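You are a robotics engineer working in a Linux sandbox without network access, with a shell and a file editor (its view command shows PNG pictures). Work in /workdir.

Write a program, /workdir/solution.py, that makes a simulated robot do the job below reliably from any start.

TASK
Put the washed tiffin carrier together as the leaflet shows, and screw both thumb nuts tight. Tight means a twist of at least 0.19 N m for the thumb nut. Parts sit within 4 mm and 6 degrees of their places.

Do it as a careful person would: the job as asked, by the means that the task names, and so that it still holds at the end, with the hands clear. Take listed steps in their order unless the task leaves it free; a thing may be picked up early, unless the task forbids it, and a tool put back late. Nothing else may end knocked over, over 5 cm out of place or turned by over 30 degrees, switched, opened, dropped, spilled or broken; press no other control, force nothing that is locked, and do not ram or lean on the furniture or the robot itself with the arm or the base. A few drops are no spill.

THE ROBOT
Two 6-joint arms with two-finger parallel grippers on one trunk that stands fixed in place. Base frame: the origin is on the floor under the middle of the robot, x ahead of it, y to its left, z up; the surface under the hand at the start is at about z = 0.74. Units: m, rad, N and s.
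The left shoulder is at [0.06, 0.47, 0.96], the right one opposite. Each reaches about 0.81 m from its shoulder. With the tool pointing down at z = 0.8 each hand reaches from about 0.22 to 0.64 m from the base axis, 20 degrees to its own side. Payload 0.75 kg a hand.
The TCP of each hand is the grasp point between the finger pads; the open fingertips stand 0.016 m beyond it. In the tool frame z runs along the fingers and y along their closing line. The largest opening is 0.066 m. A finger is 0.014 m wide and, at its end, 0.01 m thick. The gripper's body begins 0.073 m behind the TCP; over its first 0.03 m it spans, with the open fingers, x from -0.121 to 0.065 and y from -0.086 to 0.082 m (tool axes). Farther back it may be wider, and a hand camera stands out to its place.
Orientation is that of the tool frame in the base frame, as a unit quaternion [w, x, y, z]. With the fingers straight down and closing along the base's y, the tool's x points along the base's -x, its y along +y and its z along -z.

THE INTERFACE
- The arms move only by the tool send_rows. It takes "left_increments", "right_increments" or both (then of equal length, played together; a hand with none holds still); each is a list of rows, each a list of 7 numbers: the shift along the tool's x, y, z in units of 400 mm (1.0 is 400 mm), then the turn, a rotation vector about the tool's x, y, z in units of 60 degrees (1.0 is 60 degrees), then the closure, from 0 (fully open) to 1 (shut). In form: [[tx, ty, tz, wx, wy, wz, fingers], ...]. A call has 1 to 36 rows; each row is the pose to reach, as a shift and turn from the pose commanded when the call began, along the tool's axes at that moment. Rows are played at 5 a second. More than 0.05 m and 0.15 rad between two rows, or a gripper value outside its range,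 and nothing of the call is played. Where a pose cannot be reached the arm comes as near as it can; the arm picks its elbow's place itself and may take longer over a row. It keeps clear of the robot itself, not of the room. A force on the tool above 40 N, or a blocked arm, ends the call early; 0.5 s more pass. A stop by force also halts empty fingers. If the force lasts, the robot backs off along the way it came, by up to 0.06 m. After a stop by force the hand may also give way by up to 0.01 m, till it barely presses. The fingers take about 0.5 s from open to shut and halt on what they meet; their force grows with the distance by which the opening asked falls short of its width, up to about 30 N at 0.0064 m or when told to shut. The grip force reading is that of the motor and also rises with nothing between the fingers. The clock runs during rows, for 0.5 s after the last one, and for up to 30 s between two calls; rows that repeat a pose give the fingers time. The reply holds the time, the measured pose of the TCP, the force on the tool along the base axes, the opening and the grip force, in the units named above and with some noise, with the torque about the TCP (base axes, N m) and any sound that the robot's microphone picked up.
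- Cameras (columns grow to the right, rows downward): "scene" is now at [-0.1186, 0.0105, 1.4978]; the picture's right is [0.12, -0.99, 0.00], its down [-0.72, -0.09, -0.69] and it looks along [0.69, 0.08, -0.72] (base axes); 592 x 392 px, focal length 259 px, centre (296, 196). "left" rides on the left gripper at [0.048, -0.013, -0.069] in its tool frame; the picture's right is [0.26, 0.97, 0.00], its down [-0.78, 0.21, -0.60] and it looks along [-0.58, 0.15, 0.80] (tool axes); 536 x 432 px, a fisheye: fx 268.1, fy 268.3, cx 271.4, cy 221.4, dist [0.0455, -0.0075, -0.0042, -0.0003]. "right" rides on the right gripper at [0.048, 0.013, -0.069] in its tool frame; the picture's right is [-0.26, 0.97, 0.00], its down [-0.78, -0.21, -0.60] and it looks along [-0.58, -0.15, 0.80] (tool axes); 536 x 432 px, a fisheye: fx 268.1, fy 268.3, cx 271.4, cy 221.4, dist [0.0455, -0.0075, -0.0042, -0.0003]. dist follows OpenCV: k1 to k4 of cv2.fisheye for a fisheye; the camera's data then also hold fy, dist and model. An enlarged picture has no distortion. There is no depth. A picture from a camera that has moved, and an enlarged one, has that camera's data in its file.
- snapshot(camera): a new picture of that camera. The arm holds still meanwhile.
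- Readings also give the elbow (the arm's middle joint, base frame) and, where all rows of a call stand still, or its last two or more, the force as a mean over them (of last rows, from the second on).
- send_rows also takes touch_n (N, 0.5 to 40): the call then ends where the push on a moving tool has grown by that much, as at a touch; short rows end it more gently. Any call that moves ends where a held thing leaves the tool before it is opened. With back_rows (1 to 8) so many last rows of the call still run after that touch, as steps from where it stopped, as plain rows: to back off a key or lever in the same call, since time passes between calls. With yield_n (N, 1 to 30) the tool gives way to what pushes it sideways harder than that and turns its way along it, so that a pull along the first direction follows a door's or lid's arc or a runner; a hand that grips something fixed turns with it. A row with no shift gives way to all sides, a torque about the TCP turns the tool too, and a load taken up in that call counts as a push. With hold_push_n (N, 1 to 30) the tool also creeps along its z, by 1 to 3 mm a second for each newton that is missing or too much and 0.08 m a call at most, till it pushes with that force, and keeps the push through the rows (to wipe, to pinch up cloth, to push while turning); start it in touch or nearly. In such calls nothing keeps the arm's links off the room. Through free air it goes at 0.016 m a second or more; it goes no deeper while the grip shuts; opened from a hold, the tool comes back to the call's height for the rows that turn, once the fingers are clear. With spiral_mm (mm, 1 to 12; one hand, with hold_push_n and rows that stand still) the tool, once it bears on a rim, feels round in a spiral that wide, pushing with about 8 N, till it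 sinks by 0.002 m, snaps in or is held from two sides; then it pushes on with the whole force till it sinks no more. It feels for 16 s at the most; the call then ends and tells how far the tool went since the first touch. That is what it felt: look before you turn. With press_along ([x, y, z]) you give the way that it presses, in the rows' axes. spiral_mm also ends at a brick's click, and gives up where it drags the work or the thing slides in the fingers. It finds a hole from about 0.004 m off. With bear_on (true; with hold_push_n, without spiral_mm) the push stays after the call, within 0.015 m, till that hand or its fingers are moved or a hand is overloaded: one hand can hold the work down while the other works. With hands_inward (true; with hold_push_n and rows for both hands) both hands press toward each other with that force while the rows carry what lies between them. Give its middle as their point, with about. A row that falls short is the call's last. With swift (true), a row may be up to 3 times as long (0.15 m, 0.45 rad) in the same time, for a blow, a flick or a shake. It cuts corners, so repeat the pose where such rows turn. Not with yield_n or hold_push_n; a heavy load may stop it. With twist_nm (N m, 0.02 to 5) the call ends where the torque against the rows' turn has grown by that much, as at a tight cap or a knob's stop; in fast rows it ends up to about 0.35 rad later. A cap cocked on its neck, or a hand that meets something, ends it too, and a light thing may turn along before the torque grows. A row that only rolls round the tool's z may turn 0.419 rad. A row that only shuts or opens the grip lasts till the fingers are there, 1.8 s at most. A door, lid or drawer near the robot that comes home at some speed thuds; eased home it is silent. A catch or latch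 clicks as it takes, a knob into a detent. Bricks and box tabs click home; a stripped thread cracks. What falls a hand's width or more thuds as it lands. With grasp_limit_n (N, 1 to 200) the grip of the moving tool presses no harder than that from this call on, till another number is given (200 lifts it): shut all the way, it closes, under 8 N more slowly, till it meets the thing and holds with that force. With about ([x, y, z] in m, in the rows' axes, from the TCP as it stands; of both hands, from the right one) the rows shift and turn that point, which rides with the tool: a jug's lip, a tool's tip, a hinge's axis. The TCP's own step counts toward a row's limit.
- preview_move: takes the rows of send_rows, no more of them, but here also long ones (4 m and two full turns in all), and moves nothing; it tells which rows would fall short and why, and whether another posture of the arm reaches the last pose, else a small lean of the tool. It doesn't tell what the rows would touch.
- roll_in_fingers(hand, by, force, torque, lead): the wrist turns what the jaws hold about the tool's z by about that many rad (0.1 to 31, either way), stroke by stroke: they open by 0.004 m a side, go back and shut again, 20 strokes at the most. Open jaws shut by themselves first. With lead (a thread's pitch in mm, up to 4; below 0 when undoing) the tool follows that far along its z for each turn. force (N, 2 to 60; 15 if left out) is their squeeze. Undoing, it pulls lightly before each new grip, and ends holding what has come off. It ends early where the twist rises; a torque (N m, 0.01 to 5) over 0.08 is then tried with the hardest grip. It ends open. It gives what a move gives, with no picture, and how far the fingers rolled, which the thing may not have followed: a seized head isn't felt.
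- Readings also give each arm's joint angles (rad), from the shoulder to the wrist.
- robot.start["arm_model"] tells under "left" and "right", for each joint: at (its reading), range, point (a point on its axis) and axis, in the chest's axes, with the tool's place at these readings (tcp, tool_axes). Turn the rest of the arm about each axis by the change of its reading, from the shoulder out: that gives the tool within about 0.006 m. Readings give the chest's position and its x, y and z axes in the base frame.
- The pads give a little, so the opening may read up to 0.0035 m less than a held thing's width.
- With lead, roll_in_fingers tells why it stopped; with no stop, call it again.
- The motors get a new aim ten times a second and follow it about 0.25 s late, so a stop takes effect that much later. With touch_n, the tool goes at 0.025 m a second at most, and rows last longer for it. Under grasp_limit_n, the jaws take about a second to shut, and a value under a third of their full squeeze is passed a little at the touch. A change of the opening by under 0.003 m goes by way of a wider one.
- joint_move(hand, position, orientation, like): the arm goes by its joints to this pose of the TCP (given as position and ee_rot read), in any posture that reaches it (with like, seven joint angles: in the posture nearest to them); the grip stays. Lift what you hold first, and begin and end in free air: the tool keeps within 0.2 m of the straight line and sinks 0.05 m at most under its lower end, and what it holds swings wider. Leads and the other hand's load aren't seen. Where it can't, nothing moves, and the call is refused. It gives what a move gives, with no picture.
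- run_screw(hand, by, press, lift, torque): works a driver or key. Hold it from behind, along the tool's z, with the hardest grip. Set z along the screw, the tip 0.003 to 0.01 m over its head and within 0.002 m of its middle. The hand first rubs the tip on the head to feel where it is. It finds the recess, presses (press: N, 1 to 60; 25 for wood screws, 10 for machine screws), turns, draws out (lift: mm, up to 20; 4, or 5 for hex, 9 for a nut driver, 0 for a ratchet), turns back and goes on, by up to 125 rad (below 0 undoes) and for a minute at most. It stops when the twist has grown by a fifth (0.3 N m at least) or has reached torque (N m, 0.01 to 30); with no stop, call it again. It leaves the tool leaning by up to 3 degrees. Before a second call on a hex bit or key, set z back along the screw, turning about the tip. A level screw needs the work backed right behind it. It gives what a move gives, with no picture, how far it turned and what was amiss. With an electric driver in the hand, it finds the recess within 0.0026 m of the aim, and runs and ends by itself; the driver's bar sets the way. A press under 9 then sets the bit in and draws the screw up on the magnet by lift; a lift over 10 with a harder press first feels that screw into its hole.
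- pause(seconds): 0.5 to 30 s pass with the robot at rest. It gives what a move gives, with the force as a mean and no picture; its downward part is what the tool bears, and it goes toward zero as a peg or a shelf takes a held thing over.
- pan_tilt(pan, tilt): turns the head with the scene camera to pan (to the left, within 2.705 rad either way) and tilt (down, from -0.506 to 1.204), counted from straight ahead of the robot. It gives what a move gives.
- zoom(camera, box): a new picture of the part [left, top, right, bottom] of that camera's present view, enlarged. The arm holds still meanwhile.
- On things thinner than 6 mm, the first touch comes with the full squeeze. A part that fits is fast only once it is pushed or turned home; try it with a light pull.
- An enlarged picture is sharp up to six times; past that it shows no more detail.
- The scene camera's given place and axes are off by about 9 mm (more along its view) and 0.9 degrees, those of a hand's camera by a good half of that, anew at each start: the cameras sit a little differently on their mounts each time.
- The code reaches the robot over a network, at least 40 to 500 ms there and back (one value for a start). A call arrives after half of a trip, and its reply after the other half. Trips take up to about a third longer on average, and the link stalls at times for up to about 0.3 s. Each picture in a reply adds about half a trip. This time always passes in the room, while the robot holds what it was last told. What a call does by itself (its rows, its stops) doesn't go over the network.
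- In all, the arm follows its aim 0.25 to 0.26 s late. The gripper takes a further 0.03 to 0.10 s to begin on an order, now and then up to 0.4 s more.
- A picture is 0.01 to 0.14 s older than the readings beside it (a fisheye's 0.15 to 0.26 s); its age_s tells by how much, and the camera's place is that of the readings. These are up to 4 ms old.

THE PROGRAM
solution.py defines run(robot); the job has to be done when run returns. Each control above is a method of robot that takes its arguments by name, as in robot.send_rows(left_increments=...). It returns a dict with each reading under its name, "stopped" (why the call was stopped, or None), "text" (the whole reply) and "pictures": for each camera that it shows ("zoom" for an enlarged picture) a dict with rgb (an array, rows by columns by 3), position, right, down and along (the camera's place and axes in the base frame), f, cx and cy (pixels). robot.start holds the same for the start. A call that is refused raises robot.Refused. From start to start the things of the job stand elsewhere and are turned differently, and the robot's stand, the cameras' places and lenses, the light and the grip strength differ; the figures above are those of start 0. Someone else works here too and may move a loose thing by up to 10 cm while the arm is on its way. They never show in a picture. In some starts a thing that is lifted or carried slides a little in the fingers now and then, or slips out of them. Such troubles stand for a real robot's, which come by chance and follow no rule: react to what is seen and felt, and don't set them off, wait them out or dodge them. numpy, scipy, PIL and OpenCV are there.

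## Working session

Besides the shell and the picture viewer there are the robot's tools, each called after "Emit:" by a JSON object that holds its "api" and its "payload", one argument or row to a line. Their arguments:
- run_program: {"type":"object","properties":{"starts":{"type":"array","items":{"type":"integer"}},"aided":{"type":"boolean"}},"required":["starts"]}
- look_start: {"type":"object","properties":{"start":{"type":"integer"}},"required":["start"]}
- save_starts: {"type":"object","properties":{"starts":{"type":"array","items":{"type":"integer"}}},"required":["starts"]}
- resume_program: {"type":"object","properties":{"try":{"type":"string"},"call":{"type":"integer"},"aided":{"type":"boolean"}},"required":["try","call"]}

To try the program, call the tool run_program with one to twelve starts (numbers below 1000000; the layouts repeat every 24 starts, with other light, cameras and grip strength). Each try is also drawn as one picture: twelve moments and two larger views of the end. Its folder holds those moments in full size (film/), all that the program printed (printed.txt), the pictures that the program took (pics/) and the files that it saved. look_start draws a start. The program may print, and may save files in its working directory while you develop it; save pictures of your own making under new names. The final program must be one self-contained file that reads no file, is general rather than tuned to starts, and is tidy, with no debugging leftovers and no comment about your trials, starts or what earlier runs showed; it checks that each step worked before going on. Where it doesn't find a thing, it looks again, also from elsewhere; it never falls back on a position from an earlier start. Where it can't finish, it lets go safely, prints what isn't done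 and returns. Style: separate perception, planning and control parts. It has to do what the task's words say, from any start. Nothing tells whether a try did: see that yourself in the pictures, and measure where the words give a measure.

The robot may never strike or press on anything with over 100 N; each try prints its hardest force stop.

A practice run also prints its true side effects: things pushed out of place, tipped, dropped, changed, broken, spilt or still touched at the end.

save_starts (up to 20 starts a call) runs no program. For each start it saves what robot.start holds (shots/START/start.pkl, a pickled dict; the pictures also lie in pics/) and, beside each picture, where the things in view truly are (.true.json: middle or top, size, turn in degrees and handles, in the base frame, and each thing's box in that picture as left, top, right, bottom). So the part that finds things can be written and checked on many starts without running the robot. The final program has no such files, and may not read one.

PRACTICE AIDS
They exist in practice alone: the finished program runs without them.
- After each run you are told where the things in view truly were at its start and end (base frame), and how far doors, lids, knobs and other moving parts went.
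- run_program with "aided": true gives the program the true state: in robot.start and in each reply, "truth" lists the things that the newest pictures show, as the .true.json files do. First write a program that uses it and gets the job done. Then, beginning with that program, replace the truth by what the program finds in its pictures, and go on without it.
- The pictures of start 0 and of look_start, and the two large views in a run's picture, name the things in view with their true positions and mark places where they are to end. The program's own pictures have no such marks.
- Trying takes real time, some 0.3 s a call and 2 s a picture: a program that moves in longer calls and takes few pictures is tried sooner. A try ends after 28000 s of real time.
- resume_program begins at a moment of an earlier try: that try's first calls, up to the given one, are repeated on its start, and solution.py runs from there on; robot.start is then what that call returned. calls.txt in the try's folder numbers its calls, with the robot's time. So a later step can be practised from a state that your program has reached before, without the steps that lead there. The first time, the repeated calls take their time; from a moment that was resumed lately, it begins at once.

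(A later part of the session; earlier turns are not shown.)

```bash
cd /workdir; cat dev/p9_job.py
```

```text
from p8_planner import *  #DEV
from collections import Counter
from contextlib import suppress
from itertools import islice

# ======================================================================================
# Control 2: the steps of the job. Each one checks its result and raises Trouble if it failed.
# ======================================================================================

LOOSE = 34 * MM         # the fingers' opening between two strokes on a nut
SNUG = 22.5 * MM        # the opening asked for while the nut still runs freely
SWEEP = np.pi / 7       # how far they may roll to either side and keep clear of the handle
FOLLOWED = 0.96         # the share of their roll that the nut follows
CLEAR = 170.2 * MM      # the height in the frame of a nut that is well clear of the handle
CLOSE = 168.95 * MM     # and of one that all but touches it
FULL_TWIST = 0.25       # N m at which the turning stops: a third more than what counts as tight
ATTEMPTS = 15
MOST_ALIKE = 4          # setbacks of one sort at one step after which the job is given up


class Strokes:
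    """The to and fro of the fingers in one turn of a nut, as wide as the handle and the wrist's range allow.

    A step is the share of the sweep to roll to, the number of its stroke, and the opening.
    """

    def __init__(self, arm):
        self.arm, self.start = arm, arm.command
        low, high = np.clip(arm.linkage.range[5] + (0.05, -0.05) - arm.joints[5], -SWEEP, SWEEP)
        self.count = int(np.ceil(1.99 * np.pi / max(high - low, 0.2)))
        self.middle, self.share = (low + high) / 2, 0.0

    def play(self, steps, **options):
        """Plays the steps, following the thread down."""
        shares, numbers, openings = np.transpose(steps)
        advances = (numbers + (openings < LOOSE) * (shares + 1) / 2) / self.count * THREAD_PITCH
        rolls = self.middle + shares * np.pi / self.count
        self.arm.play(self.start @ pose(np.outer(advances, EZ), rot(np.outer(rolls, EZ))), 1 - openings / WIDEST, **options)

    @staticmethod
    def new_grip(number, opening):
        """The fingers open, go back and shut on the nut."""
        return [(share, number, LOOSE) for share in (1, 0.35, -0.35, -1, -1)[0 if number else 2:]] + [(-1, number, opening)]

    def spin(self, turns):
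        """Turns a nut that runs freely by about so many turns; returns by how many."""
        strokes, steps = max(1, round(turns * self.count / FOLLOWED)), []
        for number in range(strokes):
            steps += self.new_grip(number, SNUG) + [(share, number, SNUG) for share in (-1 / 3, 1 / 3, 1, 1)]
        self.play(steps + [(share, strokes, LOOSE) for share in (1, 0.5, 0, 0)])
        return strokes * FOLLOWED / self.count

    def wrench(self, turns):
        """Turns the nut slowly and hard, by so many turns at most; tells whether it stood up to the full twist."""
        place = self.arm.reading[:2, 3]
        for number in range(int(np.ceil(turns * self.count))):
            self.play(self.new_grip(number, 0) + [(-1, number, 0)])
            try:
                before = self.arm.joints[5]  #DEV
                self.play([(share, number, 0) for share in np.linspace(-0.75, 1, 8)], twist_nm=FULL_TWIST)
                DEV.stroke(self.arm, number, before, place, '')  #DEV
            except Resistance:
                DEV.stroke(self.arm, number, before, place, 'STOP')  #DEV
                self.arm.fix_command()
                return True
            if norm(self.arm.reading[:2, 3] - place) > 3.5 * MM:     # the fingers begin to walk off the nut
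                break
        return False


def is_tight(nut, times=2):
    """Whether the nut stood up to the full twist the last so many times that it was turned."""
    return sum(nut.held_out[-times:]) == times


class Job:
    def __init__(self, robot):
        self.link, self.scene = Link(robot), Scene()
        DEV.LINK[0], DEV.JOB[0] = self.link, self  #DEV
        self.arms = [Arm(self.link, name) for name in ("left", "right")]
        self.eyes, self.planner = Eyes(self.link, self.scene, self.arms), Planner(self.scene, self.arms)
        self.ready = False

    # ---------------------------------------------------------------- getting about

    def travel(self, arm, tool):
        arm.follow(self.planner.route(arm, arm.joints_for(tool)))

    def park(self, arm):
        if norm(arm.pose[:3, 3] - parking(arm)[:3, 3]) > 0.04:
            self.travel(arm, parking(arm))

    def release(self, arm):
        """Opens the fingers a little and draws them back, as far as the arm's reach allows."""
        arm.grip(min(arm.opening + 0.018, WIDEST), grasp_limit_n=200)
        arm.hold(None)
        path = arm.straight(arm.pose, backed_off(arm.pose))
        arm.follow(path[:max(1, np.cumprod(arm.linkage.room(path) > 0.1).sum())], speed=0.06)

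    def lift(self, arm):
        arm.move(shifted(arm.pose, EZ * (LIFT if arm.held.kind is FRAME else clearing_lift(self.scene, arm.held.pose))))

    def withdraw(self):
        """Gets the hands out of whatever they were doing, empty and clear of everything."""
        for arm in self.arms:
            if arm.command is None:
                arm.fix_command()
            if arm.held and arm.opening < 0.7 * MM:
                arm.held.lose()
                arm.hold(None)
            if self.planner.gaps(arm, 0.02)(arm.joints) < 0.012:
                self.lift(arm) if arm.held else self.release(arm)
        for arm in sorted(self.arms, key=lambda arm: arm.held is not None):
            if arm.held:
                self.check_scene()
                transfer = (self.planner.try_transfer(arm.held, self.planner.stopovers(arm.held), most_stops=0) or
                            self.planner.try_transfer(arm.held, arm.held.origin[None], most_stops=0))
                self.put_down(transfer) if transfer else self.lower(arm)
            self.park(arm)

    def lower(self, arm):
        """Sets down what the hand holds right where it is, by feel."""
        arm.fix_command()
        drop = apply(arm.held.pose, arm.held.shape.skin)[:, 2].min() - TABLE_TOP
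        with suppress(Trouble):
            arm.follow(arm.straight(arm.pose, shifted(arm.pose, -EZ * drop)), touch_n=6)
        arm.fix_command()
        self.release(arm)

    def give_up(self):
        """Lets go safely, and tells what is not done."""
        for arm in self.arms:
            with suppress(Trouble):
                if arm.held:
                    self.lower(arm)
        with suppress(Trouble):
            if self.ready:
                self.withdraw()
        for item in self.left_undone():
            print("Not done:", item)

    # ---------------------------------------------------------------- looking round

    def get_ready(self):
        """Parks the arms, learns where their cameras sit, and finds the board and the leaflet."""
        for arm in self.arms:
            arm.fix_command()
            self.eyes.find_mount(arm)
            raised = pose(np.r_[arm.reading[:2, 3], parking(arm)[2, 3]], DOWN)
            arm.follow(arm.joints_for(np.array([raised, parking(arm)])))
        for pan in (0.0, 0.15, -0.15):
            self.eyes.face_table(pan)
            self.ready = self.eyes.find_furniture(self.eyes.overview()) > 0.4
            if self.ready:
                return
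        raise Trouble("the board and the leaflet were not found")

    def check_scene(self):
        """Finds anew the stack, and all that the head can see of the loose parts."""
        scene, overview, held = self.scene, self.eyes.overview(), [arm.held for arm in self.arms]
        if scene.tins[0].seated:
            self.eyes.find_stack(overview)
        for part in scene.sequence() if scene.frame.pose is not None else ():
            if not (part.seated or part.seat is None or part in held) and (part.pose is None or scene.over_frame(part.pose)):
                self.eyes.find_on_frame(part)
            if not part.seated and part.kind is not NUT:
                break
        stack = [part for part in scene.sequence() if part.pose is not None and part not in held and scene.over_frame(part.pose)]
        loose = [part for part in scene.parts if part not in held + stack + [scene.frame] * bool(stack)]
        self.eyes.search(overview, [part for part in loose if part.pose is None or in_sight(overview, part, scene.solids(part))],
                         scene.work_area())
        DEV.show(overview, [scene.board] + scene.solids(scene.trunk), [scene.trunk], 'survey')  #DEV

    def survey(self):
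        """Finds the parts, with the hands' cameras where the head fails, and reads the leaflet."""
        scene, eyes = self.scene, self.eyes
        missing = lambda: [part for part in scene.parts if part.pose is None]
        self.check_scene()
        for arm in self.arms:
            for lookout in lookouts(arm)[:2] if not arm.error.postures else ():
                self.look_from(arm, lookout, missing())
            self.park(arm)
        self.look_closely(scene.nuts)
        if sought := missing():
            scene.side_margin = min(scene.side_margin + 0.08, 0.26)
            eyes.search(eyes.overview(), sought, scene.work_area())
            self.look_closely(sought)
        for poses in zip(*map(lookouts, self.arms)):
            for arm, lookout in zip(self.arms, poses):
                if sought := missing():
                    self.look_from(arm, lookout, sought)
                    self.park(arm)
                    self.look_closely(sought)
        for nut in scene.nuts:
            if nut.pose is None and scene.lid.seated:
                eyes.find_on_lid(nut)
                self.look_closely([nut])
        if scene.lid.seat is None and all(tin.pose is not None for tin in scene.tins):
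            self.read_leaflet()
        if scene.lid.seat is None or scene.frame.pose is None:
            raise Trouble("the frame and the tins were not all found")

    def look_from(self, arm, lookout, parts):
        try:
            self.travel(arm, lookout)
        except Trouble:
            if arm.command is None:
                raise
            return
        self.eyes.observe([arm])
        if parts:
            self.eyes.search(self.eyes.hand_view(arm), parts, self.scene.work_area())

    def look_closely(self, parts):
        """Makes sure how those loose nuts among the parts lie that seem tipped over or may be propped up."""
        for nut in [part for part in parts if part.kind is NUT and part.pose is not None and not part.seated]:
            if (tilt_of(nut.pose) > 0 or self.scene.propped(nut)) and (viewpoint := self.planner.viewpoint(nut)):
                arm, grasp, tool = viewpoint
                self.travel(arm, tool)
                if not self.eyes.examine(arm, nut):
                    self.planner.failed.append((arm, grasp))
                self.park(arm)

    def read_leaflet(self):
        scene, eyes = self.scene, self.eyes
        order = stacking_order(eyes.close_up([scene.leaflet]), scene.leaflet, scene.tins)
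        for arm in self.arms:
            if order is None:
                self.look_from(arm, lookouts(arm)[0], [])
                order = stacking_order(eyes.close_up([scene.leaflet], eyes.hand_view(arm)), scene.leaflet, scene.tins)
                self.park(arm)
        if order is None:
            raise Trouble("the order of the tins could not be read from the leaflet")
        scene.set_order(order)

    # ---------------------------------------------------------------- moving parts

    def place_frame(self):
        """Stands the frame where both hands can work on it."""
        frame = self.scene.frame
        for station in islice(self.planner.stations(), 0, 60, 6):
            self.make_room(station)
            if is_near(frame.pose, station, 0.01, 5 * DEG):
                return
            if self.planner.try_transfer(frame, station[None]):
                self.bring(frame, lambda: station[None])
                return self.make_room(frame.pose)
        raise Trouble("there is no place for the frame that both hands reach")

    def make_room(self, station):
        """Puts aside the small parts that would be hard to get at beside a stack on this station."""
        with self.scene.foreseen(station, self.scene.nuts[0]):
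            self.planner.share_rods()
        for part in [*self.scene.nuts, self.scene.handle]:
            if part.pose is not None and len(places := self.planner.waiting_places(part, station)):
                DEV.log('===== aside', part.name); DEV.checkpoint(self)  #DEV
                self.bring(part, lambda: places)

    def bring(self, part, goals, seats=False):
        """Brings the part to one of the poses that goals() gives, with new grips on the way if need be."""
        for _ in range(4):
            self.take(part, lambda: self.planner.transfer(part, goals(), seats))
            transfer = self.planner.transfer(part, goals(), seats)
            self.put_on(transfer) if transfer.seats else self.put_down(transfer)
            self.planner.failed.pop()
            if transfer.seats or np.abs(goals() - transfer.goal).max((1, 2)).min() < 1e-6:
                self.planner.failed.clear()
                return
        raise Trouble(f"no good grip on the {part.name} came about")

    def approach(self, part, plan):
        """Brings the open hand before the part; the plan is made anew if the part lies otherwise than thought."""
        for _ in range(4):
            transfer, thought = plan(), part.pose
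            arm, hover = transfer.arm, lambda: backed_off(part.pose @ transfer.grasp)
            self.park(self.planner.other(arm))
            arm.grip(transfer.opening)
            self.travel(arm, hover())
            if not self.eyes.examine(arm, part):
                self.planner.failed.append((arm, transfer.grasp))
                raise Trouble(f"the {part.name} is not where it was")
            if part.kind.round and part.pose[:3, 2] @ thought[:3, 2] > np.cos(12 * DEG):
                part.pose = pose(part.pose[:3, 3], rot(cross(thought[:3, 2], part.pose[:3, 2])) @ thought[:3, :3])
            if is_near(part.pose, thought):
                if not is_near(part.pose, thought, 6 * MM):
                    arm.move(hover())
                    self.eyes.observe([arm], [part])
                return transfer
        raise Trouble(f"the {part.name} was not seen for certain")

    def take(self, part, plan):
        transfer = self.approach(part, plan)
        arm, tool = transfer.arm, part.pose @ transfer.grasp
        self.planner.failed.append((arm, transfer.grasp))
        if part.origin is None or not self.scene.over_frame(part.pose):
            part.origin = part.pose
        arm.move(backed_off(tool, 0.035), tool)
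        DEV.log('at grasp', DEV.fmt(difference(arm.pose, tool)))  #DEV
        arm.grip(0)
        DEV.log('gripped', arm.opening, self.link.readings[arm.name + '_finger_force'], DEV.fmt(difference(arm.pose, tool)))  #DEV
        arm.hold(part)
        if arm.opening < 0.7 * MM:
            raise Trouble(f"the fingers missed the {part.name}")
        self.lift(arm)
        fit = self.eyes.observe([arm], [part], head=True)[0]
        DEV.log('in hand', arm.opening, DEV.fmt(difference(arm.in_hand, inverse(transfer.grasp)))); DEV.truth(part.name, near=part.pose)  #DEV
        if fit < GOOD_FIT - 0.1:
            raise Trouble(f"the {part.name} did not come with the hand")

    def put_down(self, transfer):
        arm, part = transfer.arm, transfer.arm.held
        tool = lambda height: shifted(transfer.goal, EZ * height) @ inverse(arm.in_hand)
        for _ in range(3):
            self.travel(arm, tool(LIFT))
            self.eyes.observe([arm], [part], head=True)
            if is_near(arm.pose, tool(LIFT)):
                break
        arm.move(tool(0.015), shifted(self.planner.off_the_table(arm, tool(0)), -EZ * 2 * MM), speed=0.04)
        self.release(arm)
        part.pose = transfer.goal
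        self.scene.side_margin = max(self.scene.side_margin, STRAY - self.scene.board_margin(part.pose[:3, 3]))
        fit = self.eyes.observe([arm], [part], head=True)[0]
        DEV.log('put down', '%.2f' % fit, DEV.fmt(difference(part.pose, transfer.goal))); DEV.truth(part.name, near=part.pose)  #DEV
        if fit < GOOD_FIT:
            raise Trouble(f"the {part.name} did not stay where it was put")

    def put_on(self, transfer):
        """Threads the part on to the rods, or lays it between them, while the other hand's camera watches."""
        arm, part, scene, frame = transfer.arm, transfer.arm.held, self.scene, self.scene.frame
        seat, watcher = inverse(frame.pose) @ transfer.goal, self.planner.other(arm)
        lead, misses = np.zeros(3), 0       # lead makes up for what the soft joints fall short by
        tool = lambda height: shifted(frame.pose @ shifted(seat, EZ * height), lead) @ inverse(arm.in_hand)
        holes = np.outer((1, -1), EX * ROD_X * (not part.kind.round)) + EZ * LUG_LOW * (part.kind is TIN)
        mouth = 0.012 if part.kind is LID else ROD_TOP - seat[2, 3] - holes[0, 2]       # where the holes meet the rods
        entered = max(mouth - 0.01, -0.001)

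        def look(least_fit=GOOD_FIT - 0.1):
            """How far the holes are off sideways, and how high over its seat the part is."""
            fits = self.eyes.observe([arm, watcher], [part, frame], head=True)
            off = apply(inverse(frame.pose @ seat) @ part.pose, holes) - holes
            DEV.log('look', DEV.fmt(difference(inverse(frame.pose @ seat) @ part.pose, pose())), 'miss %.1f' % (np.linalg.norm(off[:, :2], axis=1).max() * 1000), 'mouth %.0f' % (mouth * 1000), np.round(fits, 2))  #DEV
            if fits[0] < least_fit or fits[1] < GOOD_FIT:
                raise Trouble(f"the {part.name} or the frame is not where it should be")
            return np.linalg.norm(off[:, :2], axis=1).max(), off[:, 2].max()

        self.travel(arm, tool(clearing_lift(scene, transfer.goal)))
        self.travel(watcher, self.planner.watching_pose(watcher, apply(frame.pose @ seat, holes + EZ * mouth)))
        look()
        for _ in range(12):
            arm.move(tool(mouth + 0.02), tool(mouth + 0.007), speed=0.04)
            short = (tool(mouth + 0.007) - arm.pose)[:2, 3] - lead[:2]
            if look()[0] > 2.5 * MM:
                lead[:2] = np.clip(lead[:2] + 0.7 * short, -4 * MM, 4 * MM)
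                continue
            arm.move(tool(mouth + 0.003), tool(entered), speed=0.03)
            DEV.log('peck', DEV.fmt(difference(inverse(frame.pose @ seat) @ part.pose, pose())))  #DEV
            if part.kind is NUT and misses and scene.off_seat(part)[0][2] > mouth - 3 * MM:
                arm.feel_for_hole()
                DEV.log('spiral', self.link.readings.get(f'the {arm.name} tool went since the first touch'))  #DEV
            aside, height = look()
            if aside < 5 * MM and height < mouth - 4 * MM:
                break
            misses += 1
            arm.move(shifted(arm.pose, EZ * 0.012), speed=0.04)
        else:
            raise Trouble(f"the {part.name} did not go on to the rods")
        if entered > 0:
            lead[:] = 0
            arm.move(tool(-0.004), speed=0.05)
        self.release(arm)
        part.pose = frame.pose @ seat
        look(GOOD_FIT)
        DEV.truth(part.name, near=part.pose); DEV.truth('frame')  #DEV
        part.seated = scene.sits_right(part)
        if not part.seated:
            raise Trouble(f"the {part.name} does not sit right")

    # ---------------------------------------------------------------- screwing

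    def see_stack(self, arms, nut):
        fits = self.eyes.observe(arms, [nut, self.scene.handle], head=True)
        DEV.log('stack', np.round(fits, 2), 'nut z %.1f' % ((inverse(self.scene.frame.pose) @ nut.pose)[2, 3] * 1000)); DEV.truth('nut', near=nut.pose); DEV.truth('frame')  #DEV
        if min(fits) < GOOD_FIT - 0.1:
            raise Trouble("the carrier or its nut is not where it was")

    def reach_nut(self, arm, nut, lean=0.0, watchers=()):
        """Sets the open fingers round a nut that sits on its rod."""
        tool = lambda: self.planner.nut_tool(nut, lean)
        if norm(difference(tool(), arm.pose)[:3]) > 0.012:
            arm.grip(LOOSE + 6 * MM)
            self.travel(arm, backed_off(tool(), OVER_NUT))
            self.see_stack([arm, *watchers], nut)
            arm.move(backed_off(tool(), 0.025), tool(), speed=0.04)
        for _ in range(3):
            self.see_stack([arm, *watchers], nut)
            step = difference(tool(), arm.pose)
            DEV.log('at nut', DEV.fmt(-step))  #DEV
            if norm(step[:3]) < 1.5 * MM and norm(step[3:]) < 2 * DEG:
                return
            arm.move(tool(), speed=0.02)
            if norm(step[:3]) < 4 * MM:
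                return

    def run_down(self, nut, height):
        """Screws the nut down to this height in the frame, with a light grip."""
        turns_left = lambda: (nut.seat[2, 3] - height) / THREAD_PITCH
        if turns_left() < 0.1:
            return
        arm = self.planner.arm_for(nut)
        watcher = self.planner.other(arm)
        self.travel(watcher, self.planner.watching_pose(watcher, nut.pose[None, :3, 3]))
        while turns_left() >= 0.1:
            self.reach_nut(arm, nut, watchers=[watcher])
            nut.seat[2, 3] -= THREAD_PITCH * Strokes(arm).spin(turns_left() if turns_left() < 1.5 else FOLLOWED)
        self.release(arm)
        self.check_height(nut, [arm, watcher])

    def check_height(self, nut, arms):
        self.see_stack(arms, nut)
        if (lag := self.scene.off_seat(nut)[0][2]) > 2 * MM:
            nut.seat[2, 3], nut.held_out = min(nut.seat[2, 3] + lag, THREAD_START), []
            raise Trouble("the nut has not gone down its rod")

    def tighten(self, nut, other):
        """Turns the nut hard, while the other hand steadies the carrier by the other nut.

        Till that one bears as well, it gets a part of a turn only, or it would lever the handle up.
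        """
        arm, steadier = self.planner.arm_for(nut), self.planner.arm_for(other)
        self.travel(arm, backed_off(self.planner.nut_tool(nut), OVER_NUT))
        self.reach_nut(steadier, other, STEADY_LEAN)
        steadier.grip(0, grasp_limit_n=8)
        self.reach_nut(arm, nut)
        nut.held_out.append(Strokes(arm).wrench(1 if is_tight(other, times=1) else 0.25))
        arm.grip(LOOSE)
        arm.move(self.planner.nut_tool(nut))
        self.release(arm)
        self.release(steadier)
        self.check_height(nut, [arm, steadier])

    # ---------------------------------------------------------------- the whole

    def assemble(self):
        """Takes the steps that are still open, in the leaflet's order."""
        scene = self.scene
        if not scene.tins[0].seated:
            DEV.log('===== frame'); DEV.checkpoint(self)  #DEV
            self.place_frame()
        for part in scene.sequence():
            if part.pose is None:
                raise Trouble(f"a {part.name} was not found")
            if not part.seated:
                DEV.log('=====', part.name); DEV.checkpoint(self)  #DEV
                if part.kind is NUT:
                    self.planner.share_rods()
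                self.bring(part, lambda: seat_poses(scene, part), seats=True)
            if part.kind is NUT:
                self.run_down(part, CLOSE if all(nut.seated for nut in scene.nuts) else CLEAR)
        self.run_down(scene.nuts[0], CLOSE)
        while not all(map(is_tight, scene.nuts)):
            nut, other = sorted(scene.nuts, key=lambda nut: len(nut.held_out))
            if len(nut.held_out) == 8:
                raise Trouble("the nuts do not come tight")
            DEV.log('===== tighten'); DEV.checkpoint(self)  #DEV
            self.tighten(nut, other)

    def left_undone(self):
        return ([f"a {part.name} is not in its place" for part in self.scene.parts if part.kind is not FRAME and not part.seated] +
                ["a nut is not tight" for nut in self.scene.nuts if not is_tight(nut)])


def run(robot):
    robot = DEV.Recorder(robot)  #DEV
    work(Job(robot))
    DEV.probe(globals())  #DEV


def work(job):
    """Looks, does what is still to do and looks again, till all is done or the attempts are used up."""
    setbacks = Counter()
    for _ in range(ATTEMPTS):
        try:
            job.withdraw() if job.ready else job.get_ready()
            job.survey()
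            if not job.left_undone():
                return
            job.assemble()
        except Trouble as trouble:
            print("Trouble:", trouble)
            setbacks[str(trouble), len(job.left_undone())] += 1
            DEV.log('TROUBLE', trouble); DEV.troubled()  #DEV
            if max(setbacks.values()) == MOST_ALIKE:
                break
    job.give_up()
```

```bash
cd /workdir; cat dev/st.py dev/t_top.py; for r in 041_start173 041_start189 041_start170; do echo == $r; grep -n "===== handle" runs/$r/log.txt; awk '/===== handle/{f=1} f{print; n++} n>45{exit}' runs/$r/log.txt | cut -c1-220; done
```

```text
import os; os.environ['OMP_NUM_THREADS']=os.environ['OPENBLAS_NUM_THREADS']='1'
import sys,time,pickle; from p9_job import *; from dbg import fmt,overlay
np.set_printoptions(linewidth=200,suppress=True,precision=3)
def at(run,call):
    """The job as it stood at a checkpoint, on the tape."""
    os.makedirs('/workdir/tmp/st',exist_ok=True); os.chdir('/workdir/tmp/st'); R=DEV.Replay('/workdir/runs/'+run); job=Job(R); DEV.JOB[0]=None
    DEV.restore(job,pickle.load(open(f'/workdir/runs/{run}/state{call}.pkl','rb'))); seek(job,call); job.ready=True; return job
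def seek(job,call):
    R=job.link.robot; R.i=job.link.calls=call
    for n,a,r in R.T[1:call+1]: job.link.readings.update({k:v for k,v in r.items() if k!='pictures'})
def why(job,part,place,lift=LIFT,top=6):
    S=job.scene; P=job.planner; g=grasps_for(part.kind); c=P._hold_costs((place@g.poses)[None],np.array([lift]))[:,0]+g.costs/2; ob=Obstacles(S,S.solids(part))
    print(part.name,place[:3,3].round(3),'axis',place[:3,2].round(2),'reachable',np.isfinite(c).sum(1))
    for a,arm in enumerate(job.arms):
        ks=np.argsort(c[a])[:np.isfinite(c[a]).sum()]
        cr=np.array([P._crowding(arm,ob,Node(place,part.shape),place@g.poses[k],g.openings[k],lift,False) for k in ks])
        print(' ',arm.name,'clear',np.isfinite(cr).sum(),[(int(k),round(float(c[a,k]),2),round(float(x),2),round(tilt_of(place@g.poses[k]@pose(rotation=DOWN))/DEG)) for k,x in zip(ks,cr) if np.isfinite(x)][:top])
        rows=[]
        for k,x in zip(ks,cr):
            if np.isinf(x):
                sol=arm.solids(arm.joints_for(np.array([place@g.poses[k],backed_off(place@g.poses[k])])),g.openings[k])
                L=[(getattr(o,'name','furn'),round(min(clearance(n,o) for n in sol)*1000)) for o in S.solids(part)]; L=[l for l in L if l[1]<5]
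                fl=round(min((apply(n.pose,n.shape.skin)[:,2]-S.level(apply(n.pose,n.shape.skin),0.002)).min() for n in sol)*1000)
                rows.append((-min([l[1] for l in L]+[fl]),int(k),round(tilt_of(place@g.poses[k]@pose(rotation=DOWN))/DEG),L,fl))
        for r in sorted(rows)[:3]: print('     ',r[1:])
import os; os.environ['OMP_NUM_THREADS']=os.environ['OPENBLAS_NUM_THREADS']='1'
import sys,time,pickle; from p9_job import *; from dbg import fmt,overlay
from st import seek
DEV.SHOW[0]=False; DEV.log=print
np.set_printoptions(linewidth=200,suppress=True,precision=3)
def before(run,call):
    os.makedirs('/workdir/tmp/st',exist_ok=True); os.chdir('/workdir/tmp/st'); R=DEV.Replay('/workdir/runs/'+run); job=Job(R); DEV.JOB[0]=None
    first=sorted((int(f[5:-4]),f) for f in os.listdir('/workdir/runs/'+run) if f.startswith('state') and f[5].isdigit())[0][1]
    whole=pickle.load(open(f'/workdir/runs/{run}/{first}','rb'))['whole']
    st=[s for s in DEV.states('/workdir/runs/'+run) if s[1]<call][-1][3]
    whole.camera.pose=st['whole']; st['whole']=whole; DEV.restore(job,st); seek(job,call-1); job.ready=True
    return job
if __name__=='__main__':
    ims=[]; DEV.show=lambda v,t,s,tag:ims.append(cv2.resize(overlay(v,t,s,s=1),(390,258)))
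    for run,call,k in (('038_start46',341,None),('038_start100',700,None)):
        job=before(run,call); S=job.scene
        for a in job.arms: a.hold(None)
        nut=[n for n in S.nuts if not n.seated and n.pose is not None and S.over_frame(n.pose)][0]; nut.lose()
        t=time.process_time(); job.eyes.find_on_lid(nut); print(run,nut.pose is not None and apply(nut.pose,EZ*0.0085),time.process_time()-t)
        print([ (u['centre'],u.get('tilt')) for u in job.link.readings['truth'] if 'nut' in u['name']])
        if nut.pose is not None:
            tr=job.planner.try_transfer(nut,seat_poses(S,nut),seats=True); print(tr and (tr.arm.name,tr.seats,tr.cost))
    job=before('038_start100',218); S=job.scene
    for a in job.arms: a.hold(None)
    t=time.process_time(); job.eyes.find_on_frame(S.tins[1]); print(time.process_time()-t)
    ims+=[ims[0]*0]*(-len(ims)%4)
    cv2.imwrite('/workdir/tmp/m.png',np.vstack([np.hstack(ims[k:k+4]) for k in range(0,len(ims),4)]))
== 041_start173
308: 427.4 #199 ===== handle
339: 464.7 #220 ===== handle
357: 464.7 #228 ===== handle
377: 464.7 #237 ===== handle
395: 464.7 #245 ===== handle
 427.4 #199 ===== handle
 427.4 #199 checkpoint 199 05:03:33 cpu 138 rss 213216 225872 2260276
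 427.4 #199    plan handle [(1, 61, 0, 2)] [0.67, 0.2] 3
 445.1 #203    picture 112
 445.1 #203 obs right surprise    1.3    0.2   -0.5 |  0.18   0.20  -0.03 fit 0.75 of 821 [0.81]
 449.2 #204 at grasp   -0.2   -0.9   -0.0 | -0.27   0.09  -0.03
 450.5 #205 gripped 0.0147 31.9    0.6   -0.2    0.5 |  0.00  -0.31  -0.06
 452.9 #208    picture 113
 452.9 #208    picture 114
 452.9 #208 obs right surprise    0.3    1.3   -0.0 |  0.02   0.19  -0.08 fit 0.79 of 427 [0.79]
 452.9 #208 in hand 0.0147    0.5   -0.2   -0.4 |  0.26  -0.00  -0.22
 452.9 #208    truth carrying handle [0.604, -0.097, 0.824] 64.0 0 [0.788, 0.86]
 452.9 #208    plan handle [(1, 0, 0, 2)] [0.0, 0.09] 2
 457.5 #209 TROUBLE the right arm was stopped: stopped in row 10 (right hand): the held thing left the tool; the commanded pose is now the measured one
 464.7 #214    picture 115
 464.7 #214 stack at [0.355 0.012 0.753] 0.79
 464.7 #215    picture 116
 464.7 #215 on frame handle (0.2316349300273719, 551) (array([-0.00071389, -0.00212403, -0.00325738]), 0.06408836421181413)
 464.7 #215    likely handle [(0.6, 90), (0.58, 96), (0.72, 90), (0.56, 90)]
 464.7 #216   handle sweep 0.00 fit 0.16 [ 0.704 -0.164  0.753] 90
 464.7 #216    picture 117
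 464.7 #217   handle sweep 0.00 fit 0.50 [ 0.452 -0.067  0.763] 90
 464.7 #217    picture 118
 464.7 #218   handle sweep 0.00 fit 0.59 [0.27  0.071 0.731] 100
 464.7 #218    picture 119
 464.7 #218    likely nut [(0.82, 45), (0.81, 0), (0.65, 45), (0.71, 90), (0.26, 90)]
 464.7 #219   nut sweep 0.00 fit 0.85 [0.41  0.331 0.74 ] 0
 464.7 #219    picture 120
 464.7 #220   nut sweep 0.00 fit 0.81 [ 0.238 -0.113  0.74 ] 0
 464.7 #220    picture 121
 464.7 #220    picture 122
 464.7 #220 ===== handle
 464.7 #220 checkpoint 220 05:05:20 cpu 150 rss 213564 225872 2258868
 464.7 #220 TROUBLE no hand can bring the handle to its place
 464.7 #223    picture 123
 464.7 #223 stack at [0.355 0.012 0.753] 0.79
 464.7 #223    likely handle [(0.58, 90), (0.58, 97), (0.7, 90), (0.68, 90)]
 464.7 #224   handle sweep 0.00 fit 0.16 [ 0.704 -0.164  0.753] 90
 464.7 #224    picture 124
 464.7 #225   handle sweep 0.00 fit 0.12 [0.719 0.245 0.753] 89
 464.7 #225    picture 125
 464.7 #226   handle sweep 0.00 fit 0.59 [0.271 0.082 0.728] 99
 464.7 #226    picture 126
 464.7 #226    likely nut [(0.83, 45), (0.8, 0), (0.62, 45), (0.65, 90), (0.28, 90)]
 464.7 #227   nut sweep 0.00 fit 0.85 [0.41  0.331 0.74 ] 0
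 464.7 #227    picture 127
== 041_start189
449: 522.1 #237 ===== handle
463: 539.7 #245 ===== handle
477: 539.7 #251 ===== handle
491: 539.7 #257 ===== handle
 522.1 #237 ===== handle
 522.1 #237 checkpoint 237 05:08:01 cpu 176 rss 125164 227660 2472188
 522.1 #237 TROUBLE no hand can bring the handle to its place
 539.7 #242    picture 136
 539.7 #242 stack at [ 0.384 -0.001  0.752] 0.80
 539.7 #242    likely handle [(0.84, 90), (0.8, 1), (0.74, 91), (0.56, 93)]
 539.7 #243   handle sweep 0.00 fit 0.82 [ 0.581 -0.008  0.763] 91
 539.7 #243    picture 137
 539.7 #243    likely nut [(0.83, 45), (0.77, 0), (0.37, 45), (0.31, 45), (0.5, 45)]
 539.7 #244   nut sweep 0.00 fit 0.85 [0.491 0.391 0.74 ] 0
 539.7 #244    picture 138
 539.7 #245   nut sweep 0.00 fit 0.80 [ 0.251 -0.086  0.74 ] 0
 539.7 #245    picture 139
 539.7 #245    picture 140
 539.7 #245 ===== handle
 539.7 #245 checkpoint 245 05:09:04 cpu 187 rss 124668 227660 2328440
 539.7 #245 TROUBLE no hand can bring the handle to its place
 539.7 #248    picture 141
 539.7 #248 stack at [ 0.384 -0.001  0.753] 0.80
 539.7 #248    likely handle [(0.84, 90), (0.79, 1), (0.74, 91), (0.5, 90)]
 539.7 #249   handle sweep 0.00 fit 0.82 [ 0.581 -0.008  0.763] 91
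 539.7 #249    picture 142
 539.7 #249    likely nut [(0.84, 45), (0.78, 0), (0.34, 45), (0.3, 45), (0.48, 45)]
 539.7 #250   nut sweep 0.00 fit 0.85 [0.491 0.391 0.74 ] 0
 539.7 #250    picture 143
 539.7 #251   nut sweep 0.00 fit 0.80 [ 0.251 -0.086  0.74 ] 0
 539.7 #251    picture 144
 539.7 #251    picture 145
 539.7 #251 ===== handle
 539.7 #251 checkpoint 251 05:09:43 cpu 197 rss 124708 227660 2286104
 539.7 #251 TROUBLE no hand can bring the handle to its place
 539.7 #254    picture 146
 539.7 #254 stack at [ 0.384 -0.001  0.752] 0.80
 539.7 #254    likely handle [(0.85, 90), (0.79, 1), (0.74, 92), (0.56, 93)]
 539.7 #255   handle sweep 0.00 fit 0.82 [ 0.581 -0.008  0.763] 91
 539.7 #255    picture 147
 539.7 #255    likely nut [(0.83, 45), (0.78, 0), (0.45, 45), (0.31, 45), (0.51, 45)]
 539.7 #256   nut sweep 0.00 fit 0.85 [0.491 0.391 0.74 ] 0
 539.7 #256    picture 148
 539.7 #257   nut sweep 0.00 fit 0.80 [ 0.251 -0.086  0.74 ] 0
 539.7 #257    picture 149
 539.7 #257    picture 150
 539.7 #257 ===== handle
 539.7 #257 checkpoint 257 05:10:23 cpu 208 rss 124708 227660 2278376
 539.7 #257 TROUBLE no hand can bring the handle to its place
== 041_start170
429: 600.2 #280 ===== handle
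 600.2 #280 ===== handle
 600.2 #280 checkpoint 280 05:11:28 cpu 203 rss 125260 230324 2466588
 600.2 #280    plan handle [(0, 18, 0, 2)] [0.25, 0.1] 3
 618.1 #284    picture 152
 618.1 #284 obs left surprise   -0.2   -0.4    0.0 | -0.05  -0.12   0.00 fit 0.79 of 1428 [0.8]
 622.2 #285 at grasp   -1.4    0.6    0.6 |  0.40   0.05  -0.26
 623.5 #286 gripped 0.0144 25.6   -1.3   -0.0    1.0 | -0.01   0.15  -0.15
 625.9 #289    picture 153
 625.9 #289    picture 154
 625.9 #289 obs left surprise   -0.2   -0.3    0.1 |  0.18  -0.03   0.10 fit 0.81 of 881 [0.79]
 625.9 #289 in hand 0.0144   -0.1   -0.7    1.1 |  0.82  -0.05   0.06
 625.9 #289    truth carrying handle [0.523, 0.091, 0.823] -88.0 1 [0.787, 0.859]
 625.9 #289    plan handle [(0, 0, 0, 2)] [0.0, 0.04] 2
 633.5 #290    watch 474 1.45 [-0.23 -0.13  0.05]
 639.7 #295    picture 155
 639.7 #295    picture 156
 639.7 #295    picture 157
 639.7 #295    picture 158
 639.7 #295 obs left surprise   -0.5   -0.1    0.5 | -0.10   0.04  -0.02 fit 0.77 of 433 [0.73 0.81]
 639.7 #295 obs right surprise    0.1   -0.2    0.2 | -0.17   0.11   0.08 fit 0.77 of 1220 [0.73 0.81]
 639.7 #295 look    1.9   -0.6   28.7 |  0.17   0.13  -0.41 miss 2.2 mouth 16 [0.73 0.81]
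 647.2 #300    picture 159
 647.2 #300    picture 160
 647.2 #300    picture 161
 647.2 #300    picture 162
 647.2 #300 obs left surprise    0.0    0.5    0.0 |  0.09  -0.00   0.06 fit 0.77 of 435 [0.75 0.82]
 647.2 #300 obs right surprise   -0.1   -0.2    0.2 | -0.05   0.04   0.07 fit 0.77 of 1213 [0.75 0.82]
 647.2 #300 look    0.5   -0.2   22.7 | -0.32  -0.14   0.21 miss 0.7 mouth 16 [0.75 0.82]
 654.1 #301 peck   -3.2    0.1    8.0 | -0.34   0.51  -0.03
 654.1 #305    picture 163
 654.1 #305    picture 164
 654.1 #305    picture 165
 654.1 #305    picture 166
 654.1 #305 obs left surprise   -0.0   -0.3    0.1 | -0.00   0.10  -0.04 fit 0.76 of 461 [0.74 0.81]
 654.1 #305 obs right surprise   -0.1   -0.0    0.3 | -0.03   0.04   0.03 fit 0.77 of 1176 [0.74 0.81]
 654.1 #305 look    1.4    0.3    7.9 | -0.01  -6.82   1.14 miss 2.3 mouth 16 [0.74 0.81]
 664.2 #311    picture 167
 664.2 #311    picture 168
 664.2 #311    picture 169
 664.2 #311    picture 170
 664.2 #311 obs left surprise   -0.2    0.3    0.3 | -0.03   0.01  -0.05 fit 0.77 of 425 [0.74 0.82]
 664.2 #311 obs right surprise   -0.1   -0.1    0.3 | -0.05   0.02  -0.01 fit 0.77 of 1203 [0.74 0.82]
 664.2 #311 look    3.1    2.3   19.5 |  0.01   0.32   0.02 miss 3.8 mouth 16 [0.74 0.82]
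 670.6 #316    picture 171
 670.6 #316    picture 172
 670.6 #316    picture 173
```

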